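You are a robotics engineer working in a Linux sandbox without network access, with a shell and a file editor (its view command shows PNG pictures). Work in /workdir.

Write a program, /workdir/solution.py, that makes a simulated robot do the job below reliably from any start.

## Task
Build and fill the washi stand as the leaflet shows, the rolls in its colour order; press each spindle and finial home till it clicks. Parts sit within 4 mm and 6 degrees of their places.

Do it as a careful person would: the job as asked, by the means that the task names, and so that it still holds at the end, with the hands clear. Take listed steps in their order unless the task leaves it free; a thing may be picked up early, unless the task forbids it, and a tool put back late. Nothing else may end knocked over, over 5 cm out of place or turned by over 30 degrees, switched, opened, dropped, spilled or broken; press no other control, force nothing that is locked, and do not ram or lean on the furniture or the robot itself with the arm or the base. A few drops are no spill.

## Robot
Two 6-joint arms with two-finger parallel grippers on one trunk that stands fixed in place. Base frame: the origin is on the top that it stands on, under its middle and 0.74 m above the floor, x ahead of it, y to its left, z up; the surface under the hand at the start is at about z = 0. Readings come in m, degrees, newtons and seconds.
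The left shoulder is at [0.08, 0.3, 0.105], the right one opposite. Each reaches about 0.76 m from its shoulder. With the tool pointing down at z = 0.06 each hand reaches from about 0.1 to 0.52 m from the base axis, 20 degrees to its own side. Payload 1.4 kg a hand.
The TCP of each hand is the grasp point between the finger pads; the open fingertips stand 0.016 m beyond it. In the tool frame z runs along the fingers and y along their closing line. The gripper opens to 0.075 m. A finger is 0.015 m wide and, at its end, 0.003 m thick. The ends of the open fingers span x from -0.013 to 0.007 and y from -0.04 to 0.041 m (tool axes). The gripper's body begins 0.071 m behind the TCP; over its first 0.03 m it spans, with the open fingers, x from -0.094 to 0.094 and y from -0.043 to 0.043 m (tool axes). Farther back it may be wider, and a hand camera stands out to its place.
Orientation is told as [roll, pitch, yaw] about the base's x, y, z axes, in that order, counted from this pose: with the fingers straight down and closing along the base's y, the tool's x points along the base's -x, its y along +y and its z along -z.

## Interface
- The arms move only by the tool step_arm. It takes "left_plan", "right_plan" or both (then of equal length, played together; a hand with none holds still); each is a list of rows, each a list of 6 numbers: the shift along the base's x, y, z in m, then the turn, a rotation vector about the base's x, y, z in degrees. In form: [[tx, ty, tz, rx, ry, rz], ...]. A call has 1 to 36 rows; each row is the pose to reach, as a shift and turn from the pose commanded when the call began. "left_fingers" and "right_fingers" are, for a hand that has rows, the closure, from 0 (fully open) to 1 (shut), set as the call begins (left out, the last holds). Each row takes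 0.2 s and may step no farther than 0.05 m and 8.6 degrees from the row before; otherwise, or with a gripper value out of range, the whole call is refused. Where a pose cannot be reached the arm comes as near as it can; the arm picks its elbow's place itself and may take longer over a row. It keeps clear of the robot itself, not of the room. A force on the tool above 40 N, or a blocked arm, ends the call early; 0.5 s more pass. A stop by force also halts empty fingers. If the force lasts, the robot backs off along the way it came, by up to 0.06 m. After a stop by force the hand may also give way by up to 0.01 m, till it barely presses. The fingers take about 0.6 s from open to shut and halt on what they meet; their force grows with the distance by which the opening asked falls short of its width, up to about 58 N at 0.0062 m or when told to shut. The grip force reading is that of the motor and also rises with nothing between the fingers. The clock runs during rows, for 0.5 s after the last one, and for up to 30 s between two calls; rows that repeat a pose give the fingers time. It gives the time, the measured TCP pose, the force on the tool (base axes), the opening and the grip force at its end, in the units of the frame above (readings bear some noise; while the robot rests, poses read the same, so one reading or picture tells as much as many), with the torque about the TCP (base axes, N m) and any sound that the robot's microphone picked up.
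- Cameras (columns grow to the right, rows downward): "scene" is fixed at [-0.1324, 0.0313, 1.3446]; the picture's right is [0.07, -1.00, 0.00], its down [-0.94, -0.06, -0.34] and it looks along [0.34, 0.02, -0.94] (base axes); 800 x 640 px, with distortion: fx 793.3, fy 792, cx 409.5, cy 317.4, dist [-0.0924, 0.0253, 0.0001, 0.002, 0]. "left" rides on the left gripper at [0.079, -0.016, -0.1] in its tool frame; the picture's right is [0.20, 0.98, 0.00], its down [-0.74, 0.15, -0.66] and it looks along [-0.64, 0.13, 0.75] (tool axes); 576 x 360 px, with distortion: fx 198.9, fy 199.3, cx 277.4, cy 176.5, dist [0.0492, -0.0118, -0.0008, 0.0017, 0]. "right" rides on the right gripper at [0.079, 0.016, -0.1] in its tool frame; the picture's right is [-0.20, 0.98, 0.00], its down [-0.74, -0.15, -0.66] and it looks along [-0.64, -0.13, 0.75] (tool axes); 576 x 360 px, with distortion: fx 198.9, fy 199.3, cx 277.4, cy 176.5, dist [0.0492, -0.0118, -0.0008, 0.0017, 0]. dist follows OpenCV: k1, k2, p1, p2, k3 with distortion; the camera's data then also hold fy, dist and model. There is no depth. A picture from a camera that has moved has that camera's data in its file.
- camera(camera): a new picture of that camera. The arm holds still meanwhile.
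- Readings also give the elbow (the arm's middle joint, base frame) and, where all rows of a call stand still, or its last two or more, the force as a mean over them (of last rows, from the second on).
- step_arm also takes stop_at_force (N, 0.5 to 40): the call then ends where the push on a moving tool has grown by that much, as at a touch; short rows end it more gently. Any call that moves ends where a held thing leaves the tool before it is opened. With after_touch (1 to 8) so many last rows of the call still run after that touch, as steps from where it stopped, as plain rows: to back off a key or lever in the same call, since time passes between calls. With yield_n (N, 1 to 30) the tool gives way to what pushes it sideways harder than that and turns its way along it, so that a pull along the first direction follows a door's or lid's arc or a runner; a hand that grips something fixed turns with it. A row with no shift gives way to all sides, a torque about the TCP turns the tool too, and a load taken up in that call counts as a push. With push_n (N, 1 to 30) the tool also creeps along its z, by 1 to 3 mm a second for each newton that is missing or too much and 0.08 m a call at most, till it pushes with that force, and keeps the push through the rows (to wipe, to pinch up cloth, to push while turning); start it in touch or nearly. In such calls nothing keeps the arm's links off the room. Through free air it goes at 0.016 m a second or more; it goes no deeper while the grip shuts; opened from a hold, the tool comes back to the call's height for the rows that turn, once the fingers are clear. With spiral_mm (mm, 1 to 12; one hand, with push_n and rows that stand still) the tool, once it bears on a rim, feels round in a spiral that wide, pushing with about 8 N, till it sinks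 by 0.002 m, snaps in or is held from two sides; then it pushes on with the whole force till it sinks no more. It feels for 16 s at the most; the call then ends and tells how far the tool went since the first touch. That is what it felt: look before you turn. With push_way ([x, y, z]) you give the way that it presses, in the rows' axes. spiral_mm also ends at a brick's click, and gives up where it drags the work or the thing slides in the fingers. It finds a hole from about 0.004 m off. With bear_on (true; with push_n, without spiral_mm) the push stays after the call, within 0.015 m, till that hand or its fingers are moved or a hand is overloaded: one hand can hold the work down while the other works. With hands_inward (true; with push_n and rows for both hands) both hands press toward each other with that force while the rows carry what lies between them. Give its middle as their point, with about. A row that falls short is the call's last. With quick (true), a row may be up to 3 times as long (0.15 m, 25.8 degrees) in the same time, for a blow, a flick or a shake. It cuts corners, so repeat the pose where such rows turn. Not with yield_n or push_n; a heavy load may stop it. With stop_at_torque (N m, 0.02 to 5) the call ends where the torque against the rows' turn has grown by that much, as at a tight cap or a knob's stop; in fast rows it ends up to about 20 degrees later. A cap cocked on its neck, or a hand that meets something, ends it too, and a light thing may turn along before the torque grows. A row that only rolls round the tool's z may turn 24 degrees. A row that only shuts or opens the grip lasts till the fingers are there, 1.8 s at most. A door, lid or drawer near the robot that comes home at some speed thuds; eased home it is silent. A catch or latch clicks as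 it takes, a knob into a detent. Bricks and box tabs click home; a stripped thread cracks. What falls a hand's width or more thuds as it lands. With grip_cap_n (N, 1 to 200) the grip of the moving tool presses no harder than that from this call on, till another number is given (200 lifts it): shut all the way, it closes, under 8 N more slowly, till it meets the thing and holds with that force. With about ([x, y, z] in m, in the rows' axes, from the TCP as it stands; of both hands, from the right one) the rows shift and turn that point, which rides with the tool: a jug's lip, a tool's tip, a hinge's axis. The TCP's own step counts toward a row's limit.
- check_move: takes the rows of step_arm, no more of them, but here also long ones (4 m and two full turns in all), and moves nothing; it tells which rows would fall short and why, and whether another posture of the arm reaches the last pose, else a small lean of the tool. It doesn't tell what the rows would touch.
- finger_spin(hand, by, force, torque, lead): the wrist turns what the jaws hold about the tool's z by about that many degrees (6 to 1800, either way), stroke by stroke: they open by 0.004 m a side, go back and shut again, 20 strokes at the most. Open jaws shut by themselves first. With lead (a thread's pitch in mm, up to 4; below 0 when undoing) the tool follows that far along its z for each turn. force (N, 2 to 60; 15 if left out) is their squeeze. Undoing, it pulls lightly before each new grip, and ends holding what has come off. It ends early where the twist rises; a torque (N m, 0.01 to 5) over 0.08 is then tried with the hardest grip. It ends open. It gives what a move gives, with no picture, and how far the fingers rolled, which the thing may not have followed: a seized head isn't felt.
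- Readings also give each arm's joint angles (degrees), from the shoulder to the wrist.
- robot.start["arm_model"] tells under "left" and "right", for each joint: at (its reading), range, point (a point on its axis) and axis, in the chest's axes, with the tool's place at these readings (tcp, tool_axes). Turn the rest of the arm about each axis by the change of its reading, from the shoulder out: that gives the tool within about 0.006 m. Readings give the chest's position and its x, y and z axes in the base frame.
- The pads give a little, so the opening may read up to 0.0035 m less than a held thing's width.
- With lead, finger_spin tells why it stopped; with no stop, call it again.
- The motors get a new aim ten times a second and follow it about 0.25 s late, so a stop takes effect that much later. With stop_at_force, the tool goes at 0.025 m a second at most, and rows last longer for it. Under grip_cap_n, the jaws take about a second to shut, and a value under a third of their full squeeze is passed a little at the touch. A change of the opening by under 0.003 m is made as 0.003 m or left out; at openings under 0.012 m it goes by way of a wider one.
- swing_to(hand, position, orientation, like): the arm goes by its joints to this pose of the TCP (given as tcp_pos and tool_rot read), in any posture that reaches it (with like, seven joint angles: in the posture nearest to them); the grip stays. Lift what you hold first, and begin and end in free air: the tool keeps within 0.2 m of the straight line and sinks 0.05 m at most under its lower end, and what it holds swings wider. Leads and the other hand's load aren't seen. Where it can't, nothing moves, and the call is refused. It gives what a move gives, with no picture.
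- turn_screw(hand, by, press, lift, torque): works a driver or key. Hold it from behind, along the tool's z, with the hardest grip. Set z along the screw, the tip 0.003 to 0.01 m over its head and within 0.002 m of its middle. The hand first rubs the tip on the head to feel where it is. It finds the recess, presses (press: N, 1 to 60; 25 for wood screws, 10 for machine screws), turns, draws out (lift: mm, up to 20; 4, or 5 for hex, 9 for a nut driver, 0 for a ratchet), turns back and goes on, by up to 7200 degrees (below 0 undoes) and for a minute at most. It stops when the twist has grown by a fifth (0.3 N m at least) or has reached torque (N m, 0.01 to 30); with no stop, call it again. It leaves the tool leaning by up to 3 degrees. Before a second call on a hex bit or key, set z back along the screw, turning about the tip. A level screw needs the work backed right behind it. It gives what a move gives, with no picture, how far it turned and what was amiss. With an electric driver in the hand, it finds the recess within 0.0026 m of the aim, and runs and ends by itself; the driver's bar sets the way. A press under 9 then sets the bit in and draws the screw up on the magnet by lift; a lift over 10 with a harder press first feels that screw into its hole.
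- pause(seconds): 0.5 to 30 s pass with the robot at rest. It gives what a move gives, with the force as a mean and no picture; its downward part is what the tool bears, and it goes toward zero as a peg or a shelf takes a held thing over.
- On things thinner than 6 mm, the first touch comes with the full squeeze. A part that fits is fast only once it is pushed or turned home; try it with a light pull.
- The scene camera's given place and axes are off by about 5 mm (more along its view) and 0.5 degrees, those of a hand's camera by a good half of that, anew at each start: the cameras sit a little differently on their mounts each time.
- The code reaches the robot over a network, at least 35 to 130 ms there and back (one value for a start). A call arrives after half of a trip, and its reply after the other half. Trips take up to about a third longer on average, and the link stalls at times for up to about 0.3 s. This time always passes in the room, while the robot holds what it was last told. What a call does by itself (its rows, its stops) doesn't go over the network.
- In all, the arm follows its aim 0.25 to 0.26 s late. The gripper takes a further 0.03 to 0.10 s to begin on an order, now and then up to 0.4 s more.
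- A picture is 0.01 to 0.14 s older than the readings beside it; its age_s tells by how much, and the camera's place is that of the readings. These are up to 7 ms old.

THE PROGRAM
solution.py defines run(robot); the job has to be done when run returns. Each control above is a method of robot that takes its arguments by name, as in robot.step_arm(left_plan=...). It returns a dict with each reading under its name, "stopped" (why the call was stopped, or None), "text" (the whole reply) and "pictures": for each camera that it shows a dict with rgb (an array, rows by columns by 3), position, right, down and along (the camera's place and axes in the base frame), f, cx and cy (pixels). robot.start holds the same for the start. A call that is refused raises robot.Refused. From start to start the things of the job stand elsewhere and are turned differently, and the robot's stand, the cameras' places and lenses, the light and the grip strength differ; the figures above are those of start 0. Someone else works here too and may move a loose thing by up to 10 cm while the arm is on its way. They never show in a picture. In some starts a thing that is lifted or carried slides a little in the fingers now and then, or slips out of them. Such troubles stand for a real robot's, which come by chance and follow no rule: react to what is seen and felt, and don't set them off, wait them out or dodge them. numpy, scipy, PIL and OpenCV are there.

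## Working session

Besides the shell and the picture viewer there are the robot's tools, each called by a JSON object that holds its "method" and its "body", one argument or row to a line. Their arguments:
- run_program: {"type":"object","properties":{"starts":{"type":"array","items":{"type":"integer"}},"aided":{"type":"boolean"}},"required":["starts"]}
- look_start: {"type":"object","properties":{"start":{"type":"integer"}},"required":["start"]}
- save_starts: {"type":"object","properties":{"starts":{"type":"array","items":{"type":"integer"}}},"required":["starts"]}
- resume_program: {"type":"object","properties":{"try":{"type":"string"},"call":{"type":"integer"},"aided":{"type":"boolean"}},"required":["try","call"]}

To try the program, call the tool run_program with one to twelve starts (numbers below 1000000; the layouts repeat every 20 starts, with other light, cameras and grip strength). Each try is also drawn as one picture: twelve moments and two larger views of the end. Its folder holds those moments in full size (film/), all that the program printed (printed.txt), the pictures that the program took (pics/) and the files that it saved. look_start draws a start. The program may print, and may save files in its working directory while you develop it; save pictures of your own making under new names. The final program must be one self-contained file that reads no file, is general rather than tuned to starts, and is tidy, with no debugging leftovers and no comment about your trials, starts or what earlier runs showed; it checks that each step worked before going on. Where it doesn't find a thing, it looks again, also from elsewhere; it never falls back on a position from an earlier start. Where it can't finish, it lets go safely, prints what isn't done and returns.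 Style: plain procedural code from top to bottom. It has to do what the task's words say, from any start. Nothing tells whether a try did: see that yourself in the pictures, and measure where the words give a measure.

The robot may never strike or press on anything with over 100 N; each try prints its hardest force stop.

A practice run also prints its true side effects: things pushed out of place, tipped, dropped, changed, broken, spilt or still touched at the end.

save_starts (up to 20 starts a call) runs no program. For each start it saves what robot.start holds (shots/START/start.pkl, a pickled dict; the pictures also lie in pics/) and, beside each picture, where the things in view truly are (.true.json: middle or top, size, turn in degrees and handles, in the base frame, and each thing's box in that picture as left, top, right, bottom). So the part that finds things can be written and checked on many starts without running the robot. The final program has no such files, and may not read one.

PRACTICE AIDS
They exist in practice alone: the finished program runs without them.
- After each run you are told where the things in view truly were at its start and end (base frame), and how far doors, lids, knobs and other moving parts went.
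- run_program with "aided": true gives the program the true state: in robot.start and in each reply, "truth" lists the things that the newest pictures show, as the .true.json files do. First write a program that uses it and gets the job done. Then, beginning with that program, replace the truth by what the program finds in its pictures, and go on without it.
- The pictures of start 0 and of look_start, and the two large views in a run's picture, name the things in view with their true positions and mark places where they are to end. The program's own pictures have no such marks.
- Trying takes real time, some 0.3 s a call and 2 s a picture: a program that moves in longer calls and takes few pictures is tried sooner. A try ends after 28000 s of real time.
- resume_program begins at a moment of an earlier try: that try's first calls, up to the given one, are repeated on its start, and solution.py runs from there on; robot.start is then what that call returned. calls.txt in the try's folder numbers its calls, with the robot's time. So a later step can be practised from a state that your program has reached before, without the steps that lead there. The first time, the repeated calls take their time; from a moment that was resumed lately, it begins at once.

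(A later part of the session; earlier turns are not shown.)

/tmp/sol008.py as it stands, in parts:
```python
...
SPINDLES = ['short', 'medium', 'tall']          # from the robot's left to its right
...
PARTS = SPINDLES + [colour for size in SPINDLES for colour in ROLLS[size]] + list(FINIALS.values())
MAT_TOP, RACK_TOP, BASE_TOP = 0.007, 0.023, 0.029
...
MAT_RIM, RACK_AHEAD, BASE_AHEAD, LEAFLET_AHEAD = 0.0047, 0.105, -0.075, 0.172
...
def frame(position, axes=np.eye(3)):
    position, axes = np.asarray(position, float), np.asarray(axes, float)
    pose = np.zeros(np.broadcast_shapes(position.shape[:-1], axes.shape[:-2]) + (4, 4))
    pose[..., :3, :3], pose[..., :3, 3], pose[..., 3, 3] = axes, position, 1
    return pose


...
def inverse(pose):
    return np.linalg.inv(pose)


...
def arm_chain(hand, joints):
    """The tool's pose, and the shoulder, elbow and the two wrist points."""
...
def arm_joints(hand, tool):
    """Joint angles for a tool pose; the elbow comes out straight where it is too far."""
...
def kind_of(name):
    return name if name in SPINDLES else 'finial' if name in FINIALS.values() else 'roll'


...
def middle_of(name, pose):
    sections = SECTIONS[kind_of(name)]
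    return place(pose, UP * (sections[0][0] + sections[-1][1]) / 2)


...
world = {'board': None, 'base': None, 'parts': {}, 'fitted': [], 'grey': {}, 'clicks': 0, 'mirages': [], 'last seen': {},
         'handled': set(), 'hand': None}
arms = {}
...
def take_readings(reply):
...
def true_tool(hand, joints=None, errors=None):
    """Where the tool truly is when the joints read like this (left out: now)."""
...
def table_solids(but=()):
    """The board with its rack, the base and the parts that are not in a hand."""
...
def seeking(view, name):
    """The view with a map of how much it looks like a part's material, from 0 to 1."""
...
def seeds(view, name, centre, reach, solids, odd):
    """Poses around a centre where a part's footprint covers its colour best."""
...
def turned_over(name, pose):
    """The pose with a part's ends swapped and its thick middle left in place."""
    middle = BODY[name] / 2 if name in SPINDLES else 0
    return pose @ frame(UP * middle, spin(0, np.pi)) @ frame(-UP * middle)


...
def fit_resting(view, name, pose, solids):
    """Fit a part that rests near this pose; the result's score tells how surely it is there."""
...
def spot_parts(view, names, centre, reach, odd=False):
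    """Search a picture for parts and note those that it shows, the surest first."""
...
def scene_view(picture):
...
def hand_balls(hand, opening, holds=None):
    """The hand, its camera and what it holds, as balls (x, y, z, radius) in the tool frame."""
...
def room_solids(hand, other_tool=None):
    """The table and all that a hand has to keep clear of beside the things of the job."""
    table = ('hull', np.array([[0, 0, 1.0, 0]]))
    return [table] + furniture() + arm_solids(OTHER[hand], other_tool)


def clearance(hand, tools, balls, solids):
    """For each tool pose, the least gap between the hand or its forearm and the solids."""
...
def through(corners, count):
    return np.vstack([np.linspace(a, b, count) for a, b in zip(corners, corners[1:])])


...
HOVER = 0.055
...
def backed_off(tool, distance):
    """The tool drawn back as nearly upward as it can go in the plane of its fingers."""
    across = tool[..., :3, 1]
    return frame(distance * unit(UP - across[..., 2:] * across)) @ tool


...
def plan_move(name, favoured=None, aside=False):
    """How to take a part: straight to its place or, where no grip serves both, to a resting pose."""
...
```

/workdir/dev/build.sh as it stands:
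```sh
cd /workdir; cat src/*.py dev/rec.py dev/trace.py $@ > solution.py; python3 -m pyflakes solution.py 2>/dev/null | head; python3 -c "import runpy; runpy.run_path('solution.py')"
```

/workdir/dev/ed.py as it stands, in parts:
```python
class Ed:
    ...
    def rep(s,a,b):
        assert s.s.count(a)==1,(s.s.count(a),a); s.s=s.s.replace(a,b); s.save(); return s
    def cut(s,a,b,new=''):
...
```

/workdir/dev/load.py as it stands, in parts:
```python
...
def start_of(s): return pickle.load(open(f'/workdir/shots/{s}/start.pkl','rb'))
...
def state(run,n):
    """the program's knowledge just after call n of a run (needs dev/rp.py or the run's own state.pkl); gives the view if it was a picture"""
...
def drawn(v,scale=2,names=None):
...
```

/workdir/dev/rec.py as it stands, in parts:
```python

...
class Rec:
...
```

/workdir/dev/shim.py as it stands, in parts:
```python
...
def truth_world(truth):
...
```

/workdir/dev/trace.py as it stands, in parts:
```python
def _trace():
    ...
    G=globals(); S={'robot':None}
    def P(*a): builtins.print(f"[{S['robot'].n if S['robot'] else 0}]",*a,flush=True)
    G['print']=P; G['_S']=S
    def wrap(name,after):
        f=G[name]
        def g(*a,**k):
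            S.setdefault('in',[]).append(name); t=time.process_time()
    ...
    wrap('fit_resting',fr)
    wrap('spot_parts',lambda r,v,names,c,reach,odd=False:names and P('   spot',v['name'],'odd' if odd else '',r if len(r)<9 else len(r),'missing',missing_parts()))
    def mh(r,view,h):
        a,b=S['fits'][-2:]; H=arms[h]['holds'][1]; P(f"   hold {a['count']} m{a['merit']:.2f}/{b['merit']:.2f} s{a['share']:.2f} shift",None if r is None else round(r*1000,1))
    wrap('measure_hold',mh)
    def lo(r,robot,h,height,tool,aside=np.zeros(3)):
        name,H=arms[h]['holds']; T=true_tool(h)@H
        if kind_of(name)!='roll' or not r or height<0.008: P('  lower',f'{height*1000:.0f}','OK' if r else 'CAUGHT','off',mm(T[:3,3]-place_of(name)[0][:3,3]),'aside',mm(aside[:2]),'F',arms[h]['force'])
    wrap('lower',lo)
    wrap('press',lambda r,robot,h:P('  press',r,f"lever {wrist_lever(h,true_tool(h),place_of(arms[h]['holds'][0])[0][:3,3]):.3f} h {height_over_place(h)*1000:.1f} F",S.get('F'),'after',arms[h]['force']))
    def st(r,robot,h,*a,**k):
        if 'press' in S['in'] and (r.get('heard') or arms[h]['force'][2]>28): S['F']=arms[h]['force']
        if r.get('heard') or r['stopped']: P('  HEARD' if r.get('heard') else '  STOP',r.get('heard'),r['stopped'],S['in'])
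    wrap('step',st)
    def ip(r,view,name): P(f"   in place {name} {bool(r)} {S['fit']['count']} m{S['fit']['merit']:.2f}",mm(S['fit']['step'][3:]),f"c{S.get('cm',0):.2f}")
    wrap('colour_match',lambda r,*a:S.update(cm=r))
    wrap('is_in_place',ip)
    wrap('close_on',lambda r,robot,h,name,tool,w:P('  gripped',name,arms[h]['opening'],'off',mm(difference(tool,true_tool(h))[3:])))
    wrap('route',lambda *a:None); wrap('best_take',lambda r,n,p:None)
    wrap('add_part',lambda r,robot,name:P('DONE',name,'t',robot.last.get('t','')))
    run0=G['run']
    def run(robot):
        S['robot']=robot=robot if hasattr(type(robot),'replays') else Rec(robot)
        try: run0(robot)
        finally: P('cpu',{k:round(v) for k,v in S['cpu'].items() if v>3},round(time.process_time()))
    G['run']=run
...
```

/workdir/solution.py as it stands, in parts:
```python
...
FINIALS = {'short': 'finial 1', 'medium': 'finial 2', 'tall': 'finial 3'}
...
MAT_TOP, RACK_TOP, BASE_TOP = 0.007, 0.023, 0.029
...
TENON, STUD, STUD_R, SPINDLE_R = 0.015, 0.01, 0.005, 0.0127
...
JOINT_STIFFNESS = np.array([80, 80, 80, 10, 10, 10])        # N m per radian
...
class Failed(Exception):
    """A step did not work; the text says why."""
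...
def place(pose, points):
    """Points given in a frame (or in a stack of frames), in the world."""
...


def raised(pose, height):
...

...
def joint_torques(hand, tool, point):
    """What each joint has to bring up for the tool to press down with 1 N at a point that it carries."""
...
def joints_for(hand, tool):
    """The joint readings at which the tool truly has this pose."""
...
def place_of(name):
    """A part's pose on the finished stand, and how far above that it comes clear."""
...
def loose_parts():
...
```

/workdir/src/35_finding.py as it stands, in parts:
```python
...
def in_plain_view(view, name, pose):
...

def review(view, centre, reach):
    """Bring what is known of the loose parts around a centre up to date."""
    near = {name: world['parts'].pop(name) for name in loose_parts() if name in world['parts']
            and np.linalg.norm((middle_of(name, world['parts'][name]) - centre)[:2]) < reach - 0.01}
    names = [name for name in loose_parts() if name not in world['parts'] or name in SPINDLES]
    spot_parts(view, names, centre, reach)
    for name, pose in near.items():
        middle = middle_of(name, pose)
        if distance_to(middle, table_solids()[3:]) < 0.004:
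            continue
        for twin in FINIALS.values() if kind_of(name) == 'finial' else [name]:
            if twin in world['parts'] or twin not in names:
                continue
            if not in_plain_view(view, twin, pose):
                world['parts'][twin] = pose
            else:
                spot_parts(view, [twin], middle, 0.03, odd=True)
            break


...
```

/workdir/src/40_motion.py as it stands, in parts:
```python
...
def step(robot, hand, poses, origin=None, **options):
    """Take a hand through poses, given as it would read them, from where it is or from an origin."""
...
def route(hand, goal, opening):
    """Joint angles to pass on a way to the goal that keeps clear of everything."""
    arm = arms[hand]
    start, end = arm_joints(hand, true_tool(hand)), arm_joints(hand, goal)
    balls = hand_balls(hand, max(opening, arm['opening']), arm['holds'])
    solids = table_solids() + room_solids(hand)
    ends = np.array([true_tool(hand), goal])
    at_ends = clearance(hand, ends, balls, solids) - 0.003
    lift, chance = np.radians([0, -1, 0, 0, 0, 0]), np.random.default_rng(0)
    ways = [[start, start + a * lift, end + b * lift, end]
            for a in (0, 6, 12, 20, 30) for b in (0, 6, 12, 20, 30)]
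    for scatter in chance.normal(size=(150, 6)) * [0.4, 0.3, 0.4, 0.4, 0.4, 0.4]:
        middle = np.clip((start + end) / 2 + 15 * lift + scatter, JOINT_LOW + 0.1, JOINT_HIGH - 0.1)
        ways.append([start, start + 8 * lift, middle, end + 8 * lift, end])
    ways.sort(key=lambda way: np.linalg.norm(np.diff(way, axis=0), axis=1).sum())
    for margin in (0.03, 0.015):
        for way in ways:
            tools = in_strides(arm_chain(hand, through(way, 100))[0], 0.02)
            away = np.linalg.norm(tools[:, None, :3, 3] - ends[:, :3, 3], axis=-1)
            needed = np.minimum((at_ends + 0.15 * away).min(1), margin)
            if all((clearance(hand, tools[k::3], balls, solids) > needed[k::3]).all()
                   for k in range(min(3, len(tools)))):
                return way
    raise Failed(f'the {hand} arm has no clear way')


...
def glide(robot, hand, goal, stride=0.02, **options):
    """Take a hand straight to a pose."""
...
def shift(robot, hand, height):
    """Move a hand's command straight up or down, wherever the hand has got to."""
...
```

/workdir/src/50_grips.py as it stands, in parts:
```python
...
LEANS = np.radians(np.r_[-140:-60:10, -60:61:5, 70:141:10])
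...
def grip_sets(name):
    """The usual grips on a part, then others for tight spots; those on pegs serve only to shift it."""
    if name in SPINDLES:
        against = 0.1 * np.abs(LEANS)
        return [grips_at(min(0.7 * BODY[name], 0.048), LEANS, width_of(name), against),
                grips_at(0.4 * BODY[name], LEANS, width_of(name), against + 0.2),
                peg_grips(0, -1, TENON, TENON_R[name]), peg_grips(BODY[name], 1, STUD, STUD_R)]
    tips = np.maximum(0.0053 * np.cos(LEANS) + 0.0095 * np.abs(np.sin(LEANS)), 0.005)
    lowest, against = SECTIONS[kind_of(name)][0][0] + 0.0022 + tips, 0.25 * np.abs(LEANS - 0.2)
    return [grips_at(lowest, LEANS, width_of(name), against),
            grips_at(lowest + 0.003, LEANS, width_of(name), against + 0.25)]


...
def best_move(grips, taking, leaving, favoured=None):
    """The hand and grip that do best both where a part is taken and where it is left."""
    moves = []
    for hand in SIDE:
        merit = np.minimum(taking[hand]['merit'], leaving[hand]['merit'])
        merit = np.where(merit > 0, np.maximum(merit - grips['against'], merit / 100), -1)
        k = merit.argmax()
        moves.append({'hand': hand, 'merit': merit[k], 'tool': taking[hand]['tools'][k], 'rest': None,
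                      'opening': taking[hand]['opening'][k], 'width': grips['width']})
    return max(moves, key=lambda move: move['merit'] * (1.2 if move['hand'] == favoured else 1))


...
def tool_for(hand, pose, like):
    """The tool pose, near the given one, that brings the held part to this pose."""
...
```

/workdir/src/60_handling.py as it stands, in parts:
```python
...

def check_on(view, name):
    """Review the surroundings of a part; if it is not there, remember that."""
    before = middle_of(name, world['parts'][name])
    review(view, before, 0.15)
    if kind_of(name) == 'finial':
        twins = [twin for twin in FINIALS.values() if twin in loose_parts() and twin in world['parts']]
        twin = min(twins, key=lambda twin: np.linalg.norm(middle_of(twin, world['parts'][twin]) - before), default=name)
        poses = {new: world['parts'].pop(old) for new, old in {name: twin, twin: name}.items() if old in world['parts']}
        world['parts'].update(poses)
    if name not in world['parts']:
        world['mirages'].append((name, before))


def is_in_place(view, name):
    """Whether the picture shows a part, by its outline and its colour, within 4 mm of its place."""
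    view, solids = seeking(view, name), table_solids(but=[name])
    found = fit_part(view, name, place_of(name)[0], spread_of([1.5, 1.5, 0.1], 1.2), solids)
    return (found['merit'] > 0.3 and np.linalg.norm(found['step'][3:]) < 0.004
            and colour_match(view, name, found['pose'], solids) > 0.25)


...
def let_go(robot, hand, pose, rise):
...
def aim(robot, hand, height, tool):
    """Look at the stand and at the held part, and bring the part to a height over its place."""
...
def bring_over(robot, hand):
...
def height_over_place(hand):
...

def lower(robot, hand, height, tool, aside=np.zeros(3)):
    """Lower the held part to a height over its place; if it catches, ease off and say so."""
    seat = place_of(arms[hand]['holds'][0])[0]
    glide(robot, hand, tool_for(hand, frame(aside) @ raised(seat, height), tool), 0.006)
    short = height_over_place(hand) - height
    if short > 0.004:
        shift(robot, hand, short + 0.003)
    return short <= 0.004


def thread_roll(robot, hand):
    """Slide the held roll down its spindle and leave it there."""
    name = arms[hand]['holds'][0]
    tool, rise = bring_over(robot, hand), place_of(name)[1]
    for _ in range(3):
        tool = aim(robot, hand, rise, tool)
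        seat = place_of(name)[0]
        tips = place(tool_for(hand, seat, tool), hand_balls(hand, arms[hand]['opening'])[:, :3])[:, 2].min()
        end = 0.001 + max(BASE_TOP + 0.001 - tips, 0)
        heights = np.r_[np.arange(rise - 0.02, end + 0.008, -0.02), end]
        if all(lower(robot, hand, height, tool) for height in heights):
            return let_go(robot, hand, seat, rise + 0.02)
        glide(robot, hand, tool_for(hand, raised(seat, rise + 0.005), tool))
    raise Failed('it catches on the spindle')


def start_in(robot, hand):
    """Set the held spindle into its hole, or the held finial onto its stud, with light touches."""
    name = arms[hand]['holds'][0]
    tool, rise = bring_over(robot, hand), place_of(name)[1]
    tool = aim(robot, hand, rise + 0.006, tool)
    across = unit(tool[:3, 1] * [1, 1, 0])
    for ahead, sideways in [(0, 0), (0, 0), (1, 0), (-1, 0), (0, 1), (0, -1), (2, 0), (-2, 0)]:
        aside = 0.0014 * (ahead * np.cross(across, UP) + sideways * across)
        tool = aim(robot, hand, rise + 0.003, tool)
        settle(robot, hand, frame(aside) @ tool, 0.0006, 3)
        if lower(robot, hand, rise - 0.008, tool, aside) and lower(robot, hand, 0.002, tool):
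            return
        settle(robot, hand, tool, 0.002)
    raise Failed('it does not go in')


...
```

```bash
cd /workdir; cat dev/load.py dev/rp.py dev/ed.py dev/t5.py; cat dev/shim.py | head -60; ls runs shots | head -80
```

```text
import pickle,time,sys,glob,json
for f in sorted(glob.glob('/workdir/src/[0-9]*.py')): exec(compile(open(f).read(),f,'exec'))
np.set_printoptions(precision=3,suppress=True,linewidth=160)
def start_of(s): return pickle.load(open(f'/workdir/shots/{s}/start.pkl','rb'))
def grid(ims,n):
    ims=list(ims)
    while len(ims)%n: ims.append(ims[0]*0)
    return np.vstack([np.hstack(ims[i:i+n]) for i in range(0,len(ims),n)])[:,:,::-1]
exec(open('/workdir/dev/rec.py').read())
np.set_printoptions(precision=2)
def log_of(run):
    out=[]
    with open(glob.glob(f'/workdir/runs/{run}*/log.pkl')[0],'rb') as f:
        while True:
            try: out.append(pickle.load(f))
            except EOFError: return out
exec(open('/workdir/dev/shim.py').read())
_L={}
def state(run,n):
    """the program's knowledge just after call n of a run (needs dev/rp.py or the run's own state.pkl); gives the view if it was a picture"""
    if run not in _L:
        import os
        p=f'/workdir/runs/{run}/state.pkl'
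        if os.path.exists(p):
            S={}
            with open(p,'rb') as f:
                while True:
                    try: k,x=pickle.load(f); S[k]=x
                    except EOFError: break
        else: S=pickle.load(open(f'/tmp/state_{run}.pkl','rb'))
        _L[run]=log_of(run),S
    L,S=_L[run]; v,w,a=copy.deepcopy(S[n]); world.clear(); world.update(w); arms.clear(); arms.update(a)
    if v is None: return None
    view=make_view(v['name'],L[n][2]['pictures'][v['name']]); view.update(v); return add_colours(view)
def drawn(v,scale=2,names=None):
    eye=v['camera'][:3,3]
    im=overlay(v,visible_edges(v,np.vstack([board_outline(world['board']),stand_outline(eye)]),table_solids()),scale,(0,255,0))
    for n,P in world['parts'].items():
        if n not in held_parts() and n not in world['fitted']:
            im=overlay(v,visible_edges(v,part_outline(n,P,eye),table_solids()),scale,(0,255,255),im)
    a=arms.get(v['name'])
    if a and a['holds']:
        n,H=a['holds']; P=v['tool']@H
        im=overlay(v,visible_edges(dict(v,blockers=gripper_solids(v['tool'],a['opening'])),part_outline(n,P,eye),part_solids(n,P)),scale,(255,0,255),im)
    return im
"""replay a run with the solution that made it; keeps the state at the measure_hold / chosen calls"""
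import sys,io,contextlib,glob,pickle,copy
sys.path.insert(0,'/workdir/dev')
def replay(sol,run,stop,hooks=None,quiet=True):
    G={}; exec(compile(open(sol).read(),sol,'exec'),G)
    def log_of(run):
        out=[]
        with open(glob.glob(f'/workdir/runs/{run}*/log.pkl')[0],'rb') as f:
            while True:
                try: out.append(pickle.load(f))
                except EOFError: return out
    G['log_of']=log_of; exec(open('/workdir/dev/play.py').read(),G)
    robot=G['Play'](run,stop)
    for name,h in (hooks or {}).items():
        def mk(f,h):
            def g(*a,**k):
                r=f(*a,**k); h(G,robot.n,r,*a); return r
            return g
        G[name]=mk(G[name],h)
    with contextlib.redirect_stdout(io.StringIO()) if quiet else contextlib.nullcontext():
        try: G['run'](robot)
        except G['Done'] as e: G['why']=str(e)
    return G
if __name__=='__main__':
    # usage: rp.py sol run stop  -> /tmp/state_<run>.pkl with every look's view and state
    S={}
    def keep(G,n,r,*a):
        v=a[0] if isinstance(a[0],dict) else r
        S[n]=({k:x for k,x in v.items() if k in ('name','camera','blockers','focal','centre','lens','tool','settled')},copy.deepcopy(G['world']),copy.deepcopy(G['arms']))
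    def keep2(G,n,r,*a): S[n]=(None,copy.deepcopy(G['world']),copy.deepcopy(G['arms']))
    G=replay(sys.argv[1],sys.argv[2],int(sys.argv[3]),{'look':keep,'measure_hold':keep,'step':keep2,'scene_view':lambda G,n,r,*a:keep(G,n,r,r)}); print(G.get('why'))
    pickle.dump(S,open(f'/tmp/state_{sys.argv[2]}.pkl','wb'))
class Ed:
    def __init__(s,p): s.p='/workdir/src/'+p; s.s=open(s.p).read()
    def rep(s,a,b):
        assert s.s.count(a)==1,(s.s.count(a),a); s.s=s.s.replace(a,b); s.save(); return s
    def cut(s,a,b,new=''):
        i=s.s.index(a); j=s.s.index(b,i+1) if b else len(s.s); s.s=s.s[:i]+new+s.s[j:]; s.save(); return s
    def save(s): open(s.p,'w').write(s.s)
exec(open('/workdir/dev/load.py').read())
import os
for s in map(int,sys.argv[1:]):
    st=start_of(s); T=json.load(open(f'/workdir/shots/{s}/pics/000_scene.true.json')); arms.clear(); take_readings(st); truth_world(T)
    v=make_view('scene',st['pictures']['scene']); v['blockers']=arm_solids('left')+arm_solids('right'); B=world['board']; find_board(v); v['blockers']+=furniture(); add_colours(v)
    v['camera']=B@inverse(world['board'])@v['camera']; world['board']=B; world['base']=B@frame([BASE_AHEAD,0,0])
    out=f'{s}:'; t=time.time()
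    for name in SPINDLES[:2]:
        if name not in world['parts']: continue
        c=middle_of(name,world['parts'].pop(name)); f=find_part(v,name,c,0.02)
        if f['score']: world['parts'][name]=f['pose']
        else: out+=f' {name} unseen|'
    for h in SIDE: note_pose(h,parked(h))
    for name in SPINDLES[:2]:
        if name in world['parts']:
            t1=time.time(); m=plan_move(name)
            if m['merit']<0.45 and name in SPINDLES[:2]:
                out+=f" ({m['merit']:.2f} {time.time()-t1:.0f}s, tall first)"; world['parts']['tall']=seat_of('tall'); m=plan_move(name)
            if m['merit']<0: out+=f' {name} NONE|'; continue
            if m['merit']<0.6 or m['rest'] is not None or name in SPINDLES[:2]: out+=f" {name} {m['merit']:.2f} {m['hand'][0]} w{m['width']*1000:.0f} tilt {np.degrees(np.arccos(-m['tool'][2,2])):.0f}{' relay' if m['rest'] is not None else ''}|"
        world['parts'][name]=place_of(name)[0]
    print(out,f'{time.time()-t:.0f}s',flush=True)

def truth_things(truth):
    return truth['things'] if isinstance(truth,dict) else truth
def truth_parts(truth):
    parts={}; k=0
    for t in truth_things(truth):
        c=np.array(t['centre'],float); n=t['name'].split()[0]
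        if 'roll' in t['name']: parts[n]=frame(c)
        elif 'finial' in t['name']:
            k+=1; parts[f'finial {k}']=frame(c-[0,0,FINIAL_H/2])
        elif 'spindle' in t['name']:
            a=np.radians(t['yaw']-90); ax=UP if t['tilt']<45 else np.array([np.cos(a),np.sin(a),0])
            parts[n]=frame_along(c-ax*(BODY[n]+STUD-TENON)/2,ax)
    return parts
BOARDS=[(.37,.05),(.32,0),(.37,.05),(.37,-.05),(.37,-.05),(.37,-.05),(.32,-.05),(.32,0),(.32,-.1),(.37,.15),(.32,0),(.37,-.15),(.37,-.05),(.32,-.05),(.37,0),(.37,.15),(.32,-.1),(.37,-.1),(.37,.05),(.37,-.15)]
def truth_world(truth):
    world['parts']=truth_parts(truth); world['fitted']=[]
    c=world['parts']['tall'][:3,3]
    world['board']=frame([round(c[0]-RACK_AHEAD,2),round(c[1],2),0]); world['base']=world['board']@frame([BASE_AHEAD,0,0])
runs:
002_start17
003_start0
004_start4
005_start0
006_start20
006_start21
006_start27
006_start29
007_start0
007_start4
008_start0
008_start17

shots:
0
1
10
11
12
13
14
15
16
17
18
19
2
3
4
5
6
7
8
9
```

View /workdir/start0/pics/000_scene.png

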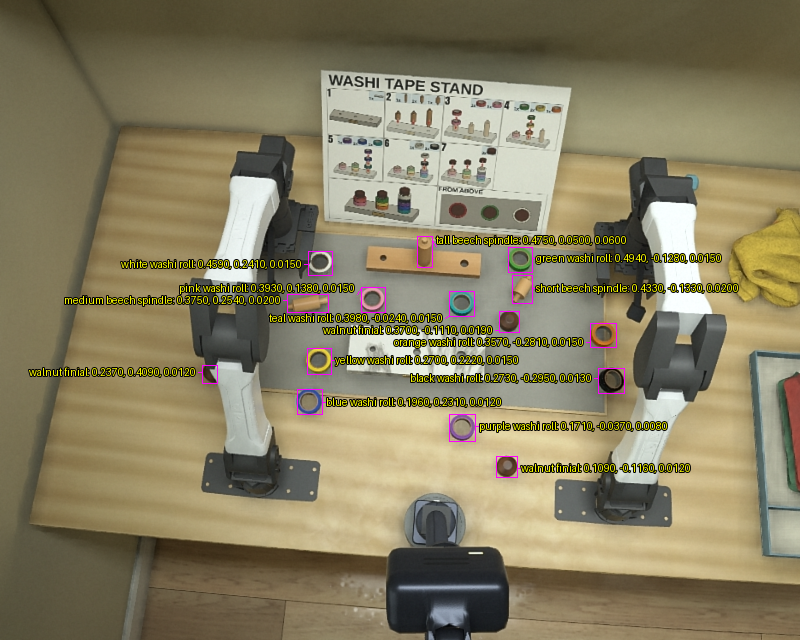

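```bash
cd /workdir; tail -c 9000 runs/008_start0/printed.txt | cut -c1-170 | tail -70
```

```text
[262]  plan yellow 0.93 right at [262.5 222.   14.7] ax [0.01, 0.0, 1.0] lean 50 w43 o59 
[264]    look r 295/0.74 0.7d 4.6mm stand 116/0.74 
[264]    spot right  ['yellow', 'blue'] missing []
[264]  plan yellow 0.87 right at [262.5 221.9  14.4] ax [0.0, 0.0, 1.0] lean 50 w43 o59 
[266]    look r 291/0.65 0.6d 2.8mm stand 109/0.81 
[266]    refit 47 m0.69 c0.80 [ 0.6 -0.2 -0. ]
[270]   gripped yellow 0.0417 off [-1.1 -1.6 -1.1]
[273]    look r 688/0.78 0.5d 2.4mm stand 376/0.74 
[273]    hold 112 m0.83/0.83 s0.95 shift 3.3
[275]    look r 676/0.80 0.2d 0.9mm stand 388/0.74 
[275]    hold 114 m0.81/0.80 s0.94 shift 0.5
[279]   lower 24 CAUGHT off [ 0.6 -2.2 32.9] aside [0. 0.] F [-0.2 -0.6 -0.8]
[281]    look r 636/0.80 0.3d 1.9mm stand 370/0.76 
[281]    hold 73 m0.73/0.84 s0.89 shift 2.8
[289]   lower 1 OK off [0.6 0.5 2.2] aside [0. 0.] F [-0.2 -0.3 -0.7]
[292]    look r 652/0.80 0.3d 1.5mm stand 358/0.74 
[292]    in place yellow True 126 m0.85 [ 0.3 -0.6 -0.9] c0.61
[292] DONE yellow t 
[292]  plan green 0.90 right at [ 481.2 -130.3   14.5] ax [-0.0, 0.0, 1.0] lean -20 w43 o59 
[294]    look r 229/0.87 1.0d 3.6mm stand 0/0.00 
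[294]    spot right  ['green'] missing ['finial 1']
[294]  plan green 0.93 right at [ 481.2 -131.1   14.6] ax [0.0, 0.0, 1.0] lean 40 w43 o59 
[296]    look r 328/0.64 0.8d 4.8mm stand 0/0.00 
[296]    refit 60 m0.86 c0.80 [ 0.3 -0.9 -0.4]
[299]   gripped green 0.0426 off [ 0.4 -0.2  1.9]
[302]    look r 563/0.71 0.3d 0.9mm stand 279/0.78 
[302]    hold 116 m0.90/0.90 s0.77 shift 3.7
[304]    look r 574/0.70 0.1d 1.1mm stand 284/0.75 
[304]    hold 115 m0.92/0.92 s0.77 shift 0.7
[310]   lower 9 CAUGHT off [-0.4 -0.4 17.6] aside [0. 0.] F [ 0.3 -1.3 -1. ]
[312]    look r 551/0.74 0.2d 0.8mm stand 281/0.75 
[312]    hold 115 m0.88/0.88 s0.77 shift 0.6
[316]   lower 1 OK off [ 1.6  1.2 -0. ] aside [0. 0.] F [-4.1 -3.8 -2.1]
[319]    look r 587/0.68 0.2d 0.7mm stand 271/0.69 
[319]    in place green True 129 m0.87 [-0.4 -0.1 -1. ] c0.67
[319] DONE green t 
[319]  plan teal 0.90 right at [386.2 -26.2  14.5] ax [0.0, -0.0, 1.0] lean -20 w43 o59 
[321]    look r 671/0.79 0.4d 3.8mm stand 288/0.84 
[321]    spot right  ['teal'] missing ['finial 1']
[321]  plan teal 0.90 right at [386.5 -26.3  14.6] ax [-0.0, 0.0, 1.0] lean -20 w43 o59 
[323]    look r 658/0.85 0.4d 3.0mm stand 267/0.92 
[323]    refit 93 m0.98 c0.99 [-0.1 -0.   0.2]
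[328]   gripped teal 0.0418 off [ 0.3 -0.1  0.6]
[331]    look r 536/0.85 0.5d 2.4mm stand 222/0.89 
[331]    hold 139 m0.85/0.86 s0.78 shift 1.5
[338]   lower 1 CAUGHT off [ 0.6 -0.5  6.4] aside [0. 0.] F [-1.  -0.1  0.1]
[340]    look r 532/0.87 0.5d 1.7mm stand 235/0.87 
[340]    hold 137 m0.79/0.79 s0.66 shift 2.8
[345]   lower 1 OK off [0.  0.7 3.1] aside [0. 0.] F [-1.   1.3  3.5]
[348]    look r 570/0.85 0.5d 1.5mm stand 244/0.87 
[348]    in place teal True 54 m0.89 [-0.7 -0.6 -0.2] c0.86
[348] DONE teal t 
[348]  plan blue 1.02 left at [189.5 234.6  10.6] ax [-0.15, 0.02, 0.99] lean 15 w43 o59 
[349] blue: the left arm has no clear way
[349]  plan blue 1.02 left at [189.5 234.6  10.6] ax [-0.15, 0.02, 0.99] lean 15 w43 o59 
[349] blue: the left arm has no clear way
[349]  plan blue 1.02 left at [189.5 234.6  10.6] ax [-0.15, 0.02, 0.99] lean 15 w43 o59 
[349] blue: the left arm has no clear way
[349]  plan blue 1.02 left at [189.5 234.6  10.6] ax [-0.15, 0.02, 0.99] lean 15 w43 o59 
[349] blue: the left arm has no clear way
[349]  plan blue 1.02 left at [189.5 234.6  10.6] ax [-0.15, 0.02, 0.99] lean 15 w43 o59 
[349] blue: the left arm has no clear way
[349]  plan blue 1.02 left at [189.5 234.6  10.6] ax [-0.15, 0.02, 0.99] lean 15 w43 o59 
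[349] blue: the left arm has no clear way
[349]  plan blue 1.02 left at [189.5 234.6  10.6] ax [-0.15, 0.02, 0.99] lean 15 w43 o59 
[349] blue: the left arm has no clear way
[349]  plan blue 1.02 left at [189.5 234.6  10.6] ax [-0.15, 0.02, 0.99] lean 15 w43 o59 
[349] blue: the left arm has no clear way
[349] Stopped: blue could not be put in its place. Not done: blue, purple, black, white, finial 1, finial 2, finial 3
[349] cpu {'fit': 24, 'fit_resting': 18, 'spot_parts': 26, 'route': 13, 'settle_view': 5, 'look': 10, 'best_take': 6, 'plan_move': 22, 'add_part': 74} 87
```

```bash
cd /workdir; export OMP_NUM_THREADS=1 OPENBLAS_NUM_THREADS=1; ls /tmp/state_*; cat dev/play.py; cat > /tmp/a.py <<'E'
exec(open('/workdir/dev/load.py').read())
state('008_start0',349)
m=plan_move('blue','right'); hand=m['hand']; goal=backed_off(m['tool'],HOVER)
print(np.degrees(arms[hand]['joints']),np.degrees(arm_joints(hand,goal)),np.degrees(arms['right']['joints']))
balls=hand_balls(hand,0.059)
names=['table_solids','room']
ends=np.array([true_tool(hand),goal])
for s in table_solids()+room_solids(hand):
    c=clearance(hand,ends,balls,[s])
    if c.min()<0.04: print(s[0], s[1][:3,3] if s[0]=='turned' else '',c)
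start,end=arm_joints(hand,ends)
tools=arm_chain(hand,through([start,end],12))[0]
print(clearance(hand,tools,balls,table_solids()+room_solids(hand)))
print(tools[:,:3,3])
E
python3 /tmp/a.py
```

```text
/tmp/state_008_start0.pkl
/tmp/state_008_start17.pkl
"""replay a recorded run through the current code: returns recorded replies whatever is asked"""
class Done(Exception): pass
class Play:
    replays=True
    class Refused(Exception): pass
    def __init__(s,run,stop=10**9): s.L=log_of(run); s.start=s.L[0][2]; s.n=0; s.stop=stop; s.truth=s.start.get('truth'); s.last=s.start
    def __getattr__(s,name):
        def call(**kw):
            if s.n+1>=min(len(s.L),s.stop+1): raise Done('end')
            s.n+=1; n,k,r=s.L[s.n]
            if n!=name: raise Done(f'diverged at {s.n}: {name} vs {n}')
            s.last=r
            if r.get('truth'): s.truth=r['truth']
            return r
        return call
[ 25.83 -27.54 117.08  71.01  -1.08  -2.05] [-32.68 -44.35 142.96  60.52  11.59 -30.21] [ -8.98 -23.37 114.62  69.84   1.43   0.49]
turned [0.06 0.3  0.  ] [0.07 0.01]
[0.07 0.06 0.06 0.05 0.04 0.03 0.03 0.02 0.01 0.01 0.01 0.01]
[[0.22 0.37 0.16]
 [0.22 0.36 0.15]
 [0.22 0.34 0.14]
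 [0.22 0.33 0.14]
 [0.22 0.32 0.13]
 [0.22 0.3  0.12]
 [0.21 0.29 0.12]
 [0.21 0.28 0.11]
 [0.2  0.27 0.1 ]
 [0.2  0.25 0.09]
 [0.19 0.24 0.09]
 [0.18 0.24 0.08]]
```

```bash
cd /workdir; export OMP_NUM_THREADS=1 OPENBLAS_NUM_THREADS=1; cut -c1-170 runs/008_start17/printed.txt | head -50; cat > /tmp/a.py <<'E'
exec(open('/workdir/dev/load.py').read())
v=state('008_start17',59)
cv2.imwrite('/workdir/v/a.png',drawn(v,2)[:,:,::-1])
c=middle_of('medium',world['parts']['medium'])
print(c)
tall=world['parts']['tall']
for n in ('medium','tall'): world['parts'].pop(n)
for n in ('medium','tall'):
    vv=seeking(v,n); solids=table_solids()
    poses=seeds(vv,n,c,0.15,solids,False)
    poses+=[turned_over(n,p) for p in poses]+[world['board']@frame([RACK_AHEAD,0,RACK_TOP])]
    for p in poses:
        r=fit_resting(vv,n,p,solids); print(n,middle_of(n,r['pose'])*1000,r['pose'][:3,2],f"score {r['score']:.1f} merit {r['merit']:.2f} col {r['colour']:.2f} n {r['count']}")
E
python3 /tmp/a.py
```

```text
[0]    spot scene  12 missing ['green', 'purple', 'finial 2', 'finial 3']
[3]    spot scene  ['green', 'purple', 'finial 2', 'finial 3'] missing []
[3]  plan short 0.96 left at [356.5   8.4  19.7] ax [0.46, 0.89, -0.0] lean -55 w25 o41 
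[5]    look l 522/0.77 3.4d 13.4mm stand 229/0.96 
[7]    look l 594/0.80 0.5d 4.2mm stand 229/0.96 
[9]    look l 594/0.81 0.2d 2.5mm stand 229/0.96 
[11]    look l 549/0.77 0.5d 3.6mm stand 157/0.89 
[11]    spot left  ['short', 'white'] missing []
[11]  plan short 0.96 left at [356.1   8.2  20. ] ax [0.47, 0.88, -0.01] lean -50 w25 o41 
[13]    look l 450/0.73 0.2d 1.4mm stand 126/0.88 
[13]    refit 26 m0.75 c0.92 [-0.5 -0.4  0.1]
[19]   gripped short 0.024 off [ 0.5 -0.6  1.4]
[22]    look l 588/0.79 0.3d 2.6mm stand 187/0.97 
[22]    hold 33 m0.81/0.82 s0.94 shift 1.2
[29]    look l 568/0.78 0.2d 1.9mm stand 204/0.99 
[29]    hold 33 m0.75/0.74 s0.88 shift 0.2
[33]   lower 7 OK off [-0.7 -1.3  9.3] aside [0. 0.] F [-0.1  0.2  1.3]
[34]   lower 2 OK off [-0.3 -1.3  3.4] aside [0. 0.] F [0.2 0.5 0.2]
[38]    look l 529/0.76 0.2d 0.5mm stand 220/0.86 
[38]    in place short True 61 m0.90 [ 0.3 -0.4  0.9] c0.98
[44]   gripped short 0.0243 off [0.3 0.  1.2]
[46]   HEARD snap None ['add_part', 'press']
[47]   press True lever 0.003 h 0.3 F [ 1.3 -0.4 11.9] after [-2.2  2.5  0.3]
[50]    look l 514/0.77 0.2d 1.0mm stand 218/0.85 
[50]    in place short True 62 m0.91 [0.1 0.2 0.1] c0.97
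[50] DONE short t 
[50]  plan medium -1.00
[53]    look r 587/0.75 5.1d 5.7mm stand 218/0.85 
[55]    look r 650/0.81 0.2d 4.3mm stand 218/0.85 
[57]    look r 708/0.76 0.4d 3.1mm stand 218/0.85 
[59]    look r 337/0.79 0.3d 2.5mm stand 0/0.00 
[59]    spot right  ['green', 'tall', 'finial 2'] missing ['medium']
[59]  plan medium -1.00
[59] medium: no grip on it is within reach
[59]  plan medium -1.00
[61]    look r 331/0.81 0.2d 1.1mm stand 0/0.00 
[61]    spot right  ['green', 'tall', 'finial 2'] missing ['medium']
[61]  plan medium -1.00
[61] medium: no grip on it is within reach
[61]  plan medium -1.00
[63]    look r 326/0.79 0.1d 0.2mm stand 0/0.00 
[63]    spot right  ['green', 'tall', 'finial 2'] missing ['medium']
[63]  plan medium -1.00
[63] medium: no grip on it is within reach
[63]  plan medium -1.00
[65]    look r 336/0.77 0.1d 0.5mm stand 0/0.00 
[65]    spot right  ['green', 'tall', 'finial 2'] missing ['medium']
[65]  plan medium -1.00
[65] medium: no grip on it is within reach
[65]  plan medium -1.00
[ 0.53 -0.22  0.01]
medium [ 465.94 -176.86   35.8 ] [ 0. -1. -0.] score -0.0 merit 0.25 col 0.85 n 124
medium [ 466.08 -129.13   35.72] [-0.  1.  0.] score -0.0 merit 0.23 col 0.92 n 140
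medium [ 524.22 -202.53   19.82] [ 0.  1. -0.] score 0.0 merit 0.30 col 0.62 n 80
medium [ 524.88 -126.2    19.79] [0.01 1.   0.  ] score 0.0 merit 0.37 col 0.50 n 90
medium [ 526.16 -288.49   12.65] [0.14 0.99 0.  ] score -0.0 merit 0.13 col 0.64 n 61
medium [515.15 -77.28  19.63] [-0.  1.  0.] score 0.0 merit 0.30 col 0.59 n 99
medium [ 465.9  -180.6    35.81] [0. 1. 0.] score -0.0 merit 0.25 col 0.80 n 126
medium [ 466.1  -129.46   35.68] [-0. -1. -0.] score -0.0 merit 0.23 col 0.92 n 135
medium [ 524.18 -202.41   19.81] [ 0.01 -1.    0.  ] score 0.0 merit 0.31 col 0.61 n 81
medium [ 524.81 -119.99   19.82] [ 0.02 -1.    0.  ] score 0.0 merit 0.38 col 0.50 n 87
medium [ 529.89 -288.45   12.71] [-0.03 -1.   -0.  ] score -0.0 merit 0.08 col 0.70 n 57
medium [515.16 -73.2   19.63] [-0. -1. -0.] score -0.0 merit 0.29 col 0.62 n 100
medium [468.82 -94.82  45.  ] [-0.01  0.    1.  ] score 20.0 merit 0.53 col 0.98 n 110
tall [ 465.97 -151.91   35.82] [0. 1. 0.] score -0.0 merit 0.30 col 0.91 n 172
tall [480.98 -72.14  35.93] [-0.47 -0.88  0.  ] score -0.0 merit 0.28 col 0.98 n 120
tall [ 524.28 -186.29   19.81] [0.02 1.   0.  ] score 0.0 merit 0.40 col 0.56 n 110
tall [ 515.42 -202.95   19.67] [-0.01  1.   -0.  ] score 0.0 merit 0.37 col 0.65 n 97
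tall [515.16 -77.56  19.62] [-0.  1.  0.] score -0.0 merit 0.30 col 0.62 n 125
tall [ 474.7  -192.04   35.57] [-1.    0.01  0.  ] score -0.0 merit 0.18 col 0.68 n 103
tall [ 465.98 -152.32   35.8 ] [-0. -1. -0.] score -0.0 merit 0.29 col 0.91 n 168
tall [471.46 -90.1   35.71] [ 0.47  0.88 -0.  ] score -0.0 merit 0.15 col 0.98 n 117
tall [ 524.4  -186.01   19.83] [-0.01 -1.    0.  ] score 0.0 merit 0.37 col 0.55 n 107
tall [ 524.24 -207.5    19.86] [ 0.03 -1.    0.  ] score 0.0 merit 0.37 col 0.60 n 105
tall [515.18 -75.11  19.61] [-0. -1. -0.] score 0.0 merit 0.30 col 0.64 n 127
tall [ 464.46 -191.87   35.51] [ 1.   -0.01 -0.01] score -0.0 merit 0.24 col 0.75 n 96
tall [468.74 -94.74  60.1 ] [-0.    0.01  1.  ] score 67.6 merit 0.80 col 0.95 n 144
```

View /workdir/v/a.png

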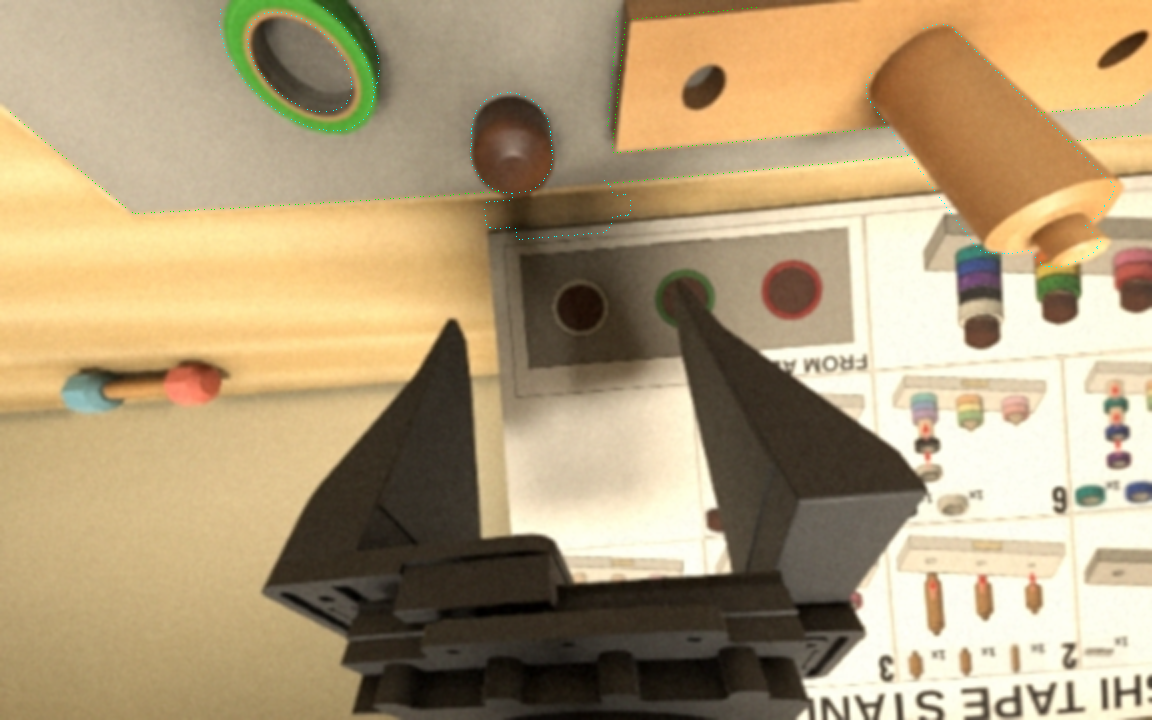

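```bash
cd /workdir; export OMP_NUM_THREADS=1 OPENBLAS_NUM_THREADS=1; cat dev/t3.py; cat > dev/t3.py <<'E'
exec(open('/workdir/dev/load.py').read())
for s in map(int,sys.argv[1:]):
    st=start_of(s); T=json.load(open(f'/workdir/shots/{s}/pics/000_scene.true.json')); arms.clear(); take_readings(st); truth_world(T)
    B,true=world['board'],world['parts']; world.pop('scene camera',None); world['parts']={}; t=time.time()
    v=scene_view(st['pictures']['scene']); M=B@inverse(world['board'])
    spot_parts(v,PARTS,np.array([0.35,0,0]),0.9)
    out=[]
    for n in PARTS:
        if n in world['parts']:
            P=M@world['parts'][n]; c=middle_of(n,P)
            d=min([np.linalg.norm(middle_of(k,true[k])-c) for k in true if k==n or kind_of(k)=='finial'==kind_of(n)],default=9)
            if d>0.008: out.append(f"{n} WRONG {c} {d*1000:.0f} true {middle_of(n,true[n]) if n in true else None}")
            elif n in SPINDLES and P[:3,2]@true[n][:3,2]<0.97: out.append(f"{n} axis {P[:3,2]@true[n][:3,2]:.2f}")
        elif n in true and kind_of(n)!='finial': out.append(f"{n} missed {middle_of(n,true[n])}")
    print(s,len(world['parts']),'of',len(true),'; '.join(out),f'{time.time()-t:.0f}s',flush=True)
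E
(python3 dev/t3.py 0 1 2 3 4 5 6 7 8 9 > /tmp/o1 &  python3 dev/t3.py 10 11 12 13 14 15 16 17 18 19 > /tmp/o2; wait); cat /tmp/o1 /tmp/o2
```

```text
exec(open('/workdir/dev/load.py').read())
def check(s,v,T):
    TP=truth_parts(T); world.update(parts={},fitted=[],grey={}); t=time.time()
    world['board']=frame([0.37,0,0]); v['blockers']=arm_solids('left')+arm_solids('right')
    ok=find_board(v); v['blockers']+=furniture(); add_colours(v)
    TB=frame([*BOARDS[s%20],0]); W=TB@inverse(world['board'])
    out=f"{s} {ok} board {((world['board'][:2,3]-TB[:2,3])*1000).round()}"
    found=spot_parts(v,PARTS,world['board'][:3,3],0.7)
    for n in found:
        cands=[k for k in TP if k==n or ('finial' in k and 'finial' in n)]
        P=W@world['parts'][n]; e=min([np.linalg.norm(middle_of(n,P)-middle_of(k,TP[k])) for k in cands]+[9])*1000
        if e>4: r=fit_resting(seeking(v,n),n,world['parts'][n],table_solids([n])); out+=f" | {n} err {e:.0f} m {r['merit']:.2f} col {r['colour']:.2f} n {r['count']}"
    vis=lambda k: np.mean(~hidden(place(inverse(W)@TP[k],part_surface(k)[0]),v['camera'][:3,3],v['blockers'],0.002))
    miss=[(k,round(float(vis(k)),1)) for k in TP if vis(k)>0.3 and min([np.linalg.norm(middle_of(n,W@world['parts'][n])-middle_of(k,TP[k])) for n in found if kind_of(n)==kind_of(k)]+[9])>0.02]
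    print(out,'found',len(found),'missed',miss,f'{time.time()-t:.0f}s',flush=True)
for s in map(int,sys.argv[1:]):
    st=start_of(s); T=json.load(open(f'/workdir/shots/{s}/pics/000_scene.true.json')); arms.clear(); take_readings(st)
    check(s,make_view('scene',st['pictures']['scene']),T)
0 14 of 16 short axis -0.88; red missed [0.47 0.4  0.01] 11s
1 14 of 16 short WRONG [0.48 0.01 0.02] 40 true [0.47 0.05 0.02]; medium missed [0.47 0.   0.02]; black WRONG [0.06 0.33 0.01] 477 true [ 0.02 -0.14  0.01]; white missed [0.3  0.18 0.01] 13s
2 12 of 16 short axis -0.56; red missed [0.39 0.41 0.01]; yellow missed [0.54 0.35 0.01]; teal missed [0.5  0.27 0.01] 10s
3 13 of 16 short axis 0.07; medium axis 0.61; purple missed [ 0.21 -0.36  0.01] 12s
4 11 of 15 short missed [ 0.41 -0.26  0.02]; medium axis -0.93; orange missed [ 0.37 -0.33  0.01]; purple missed [ 0.38 -0.41  0.01] 9s
5 15 of 16 short axis 0.01; medium axis -0.99; purple missed [ 0.27 -0.41  0.01] 11s
6 13 of 15 short axis -0.98; medium axis -1.00; green missed [ 0.44 -0.26  0.01]; black missed [ 0.31 -0.35  0.01] 10s
7 11 of 16 short axis -0.92; medium axis -1.00; tall missed [0.42 0.   0.06]; green missed [ 0.43 -0.15  0.01]; white missed [ 0.34 -0.1   0.01] 11s
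8 15 of 16 pink missed [ 0.42 -0.32  0.01] 9s
9 15 of 16 short axis -0.77; medium axis -0.94; black missed [0.08 0.09 0.01] 13s
10 15 of 15 short axis 0.05; medium axis -0.97 13s
11 11 of 16 short missed [ 0.45 -0.32  0.02]; medium axis 0.70; green missed [ 0.37 -0.35  0.01]; purple missed [ 0.42 -0.53  0.01]; black missed [ 0.26 -0.49  0.01] 10s
12 14 of 16 medium axis -0.98; orange missed [ 0.4  -0.4   0.01] 9s
13 15 of 16 short axis -1.00; purple missed [ 0.19 -0.36  0.01] 13s
14 11 of 16 short axis -0.20; medium axis 0.77; red missed [0.38 0.33 0.01]; blue missed [0.52 0.3  0.01]; black missed [ 0.44 -0.36  0.01] 10s
15 13 of 16 medium axis -0.99; yellow missed [0.24 0.43 0.01]; white missed [0.5  0.28 0.01] 14s
16 13 of 16 short missed [ 0.46 -0.06  0.02]; medium axis -0.13; green missed [ 0.45 -0.29  0.01]; black missed [ 0.04 -0.17  0.01] 16s
17 13 of 16 medium WRONG [ 0.53 -0.23  0.01] 140 true [ 0.42 -0.15  0.02]; green missed [ 0.46 -0.31  0.01]; purple missed [ 0.44 -0.47  0.01] 8s
18 12 of 16 short missed [0.52 0.14 0.02]; red missed [0.54 0.33 0.01] 12s
19 13 of 15 short axis 0.97; medium missed [ 0.49 -0.27  0.02]; green missed [ 0.46 -0.36  0.01] 10s
```

```bash
cd /workdir; cat > /tmp/e.py <<'E'
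exec(open('/workdir/dev/ed.py').read())
Ed('40_motion.py').rep("for margin in (0.03, 0.015):","for margin in (0.03, 0.015, 0.004):")
e=Ed('50_grips.py')
e.rep("against = 0.1 * np.abs(LEANS)","against = 0.2 * np.minimum(LEANS**2, 1)")
e.rep("0.0022 + tips, 0.25 * np.abs(LEANS - 0.2)","0.0022 + tips, 0.4 * np.minimum(LEANS**2, 1)")
e.rep("move['merit'] * (1.2 if move['hand'] == favoured else 1)","move['merit'] * (1.08 if move['hand'] == favoured else 1)")
e=Ed('60_handling.py')
e.cut("def check_on(","def is_in_place",'''def check_on(view, name):
    """Review the surroundings of a part; if it is not there, remember that."""
    before = middle_of(name, world['parts'][name])
    review(view, before, 0.15, name)
    if kind_of(name) == 'finial':
        twins = [twin for twin in FINIALS.values() if twin in loose_parts() and twin in world['parts']]
        twin = min(twins, default=name,
                   key=lambda twin: np.linalg.norm(middle_of(twin, world['parts'][twin]) - before))
        poses = {new: world['parts'].pop(old) for new, old in {name: twin, twin: name}.items()
                 if old in world['parts']}
        world['parts'].update(poses)
    if name not in world['parts']:
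        world['mirages'].append((name, before))


''')
e.cut("def lower(","def start_in",'''def lower(robot, hand, height, tool, aside=np.zeros(3)):
    """Lower the held part to a height over its place; if it catches, ease off and say so."""
    seat = place_of(arms[hand]['holds'][0])[0]
    glide(robot, hand, tool_for(hand, frame(aside) @ raised(seat, height), tool), 0.006)
    short = height_over_place(hand) - height
    if short > 0.004:
        shift(robot, hand, short + 0.003)
    return short <= 0.004


def sink(robot, hand, height, force):
    """Lower the held part toward a height, free to give way sideways and with so much force at most."""
    name, held = arms[hand]['holds']
    start, joints, tool = arms[hand]['read'], arms[hand]['joints'], true_tool(hand)
    give = joint_torques(hand, start, (start @ held)[:3, 3]) / JOINT_STIFFNESS
    depth = height_over_place(hand) - height
    path = joints_for(hand, raised(tool, -np.linspace(0, depth, int(abs(depth) / 0.006) + 2)[1:]))
    poses = arm_chain(hand, path[[*range(len(path)), -1]])[0]
    stopped, push = step(robot, hand, poses)['stopped'], 0
    while not stopped and push < force and height_over_place(hand) > height + 0.002:
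        push, origin = push + 2, poses[-1]
        poses = arm_chain(hand, path[[-1, -1]] + push * give)[0]
        stopped = step(robot, hand, poses, origin)['stopped']
    return height_over_place(hand) - height


def thread_roll(robot, hand):
    """Slide the held roll down its spindle and leave it there."""
    name = arms[hand]['holds'][0]
    tool, rise = bring_over(robot, hand), place_of(name)[1]
    for _ in range(3):
        tool = aim(robot, hand, rise, tool)
        seat = place_of(name)[0]
        tips = place(tool_for(hand, seat, tool), hand_balls(hand, arms[hand]['opening'])[:, :3])[:, 2].min()
        if sink(robot, hand, rise - STUD - 0.008, 6) < 0.004:
            sink(robot, hand, 0.001 + max(BASE_TOP + 0.001 - tips, 0), 2)
            return let_go(robot, hand, seat, rise + 0.02)
        glide(robot, hand, tool_for(hand, raised(seat, rise + 0.015), tool))
    raise Failed('it catches on the spindle')


''')
e=Ed('35_finding.py')
e.rep('def review(view, centre, reach):\n    """Bring what is known of the loose parts around a centre up to date."""','def review(view, centre, reach, looked_for=None):\n    """Bring what is known of the loose parts around a centre up to date."""')
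e.rep("            if not in_plain_view(view, twin, pose):","            if name != looked_for and not in_plain_view(view, twin, pose):")
s=open('/workdir/dev/trace.py').read()
s=s.replace("""    def P(*a): builtins.print(f"[{S['robot'].n if S['robot'] else 0}]",*a,flush=True)
    G['print']=P;""","""    def P(*a):
        if 'f' not in S: S['f']=open('/dev/null' if hasattr(type(S['robot']),'replays') else 'trace.txt','w')
        builtins.print(f"[{S['robot'].n if S['robot'] else 0}]",*a,flush=True,file=S['f'])
    def P2(*a): P('!!',*a); builtins.print(f"[{S['robot'].n if S['robot'] else 0}]",*a,flush=True)
    G['print']=P2;""")
s=s.replace("    wrap('lower',lo)\n","""    wrap('lower',lo)
    def sk(r,robot,h,height,force):
        name,H=arms[h]['holds']; T=true_tool(h)@H
        P('  sink',f'{height*1000:.0f} short {r*1000:.1f}','off',mm(T[:3,3]-place_of(name)[0][:3,3]),'F',arms[h]['force'])
    wrap('sink',sk)
""")
s=s.replace("robot.last.get('t','')","round(time.process_time())")
open('/workdir/dev/trace.py','w').write(s)
E
python3 /tmp/e.py; bash dev/build.sh; cp solution.py /tmp/sol009.py
```

```text
(no output)
```

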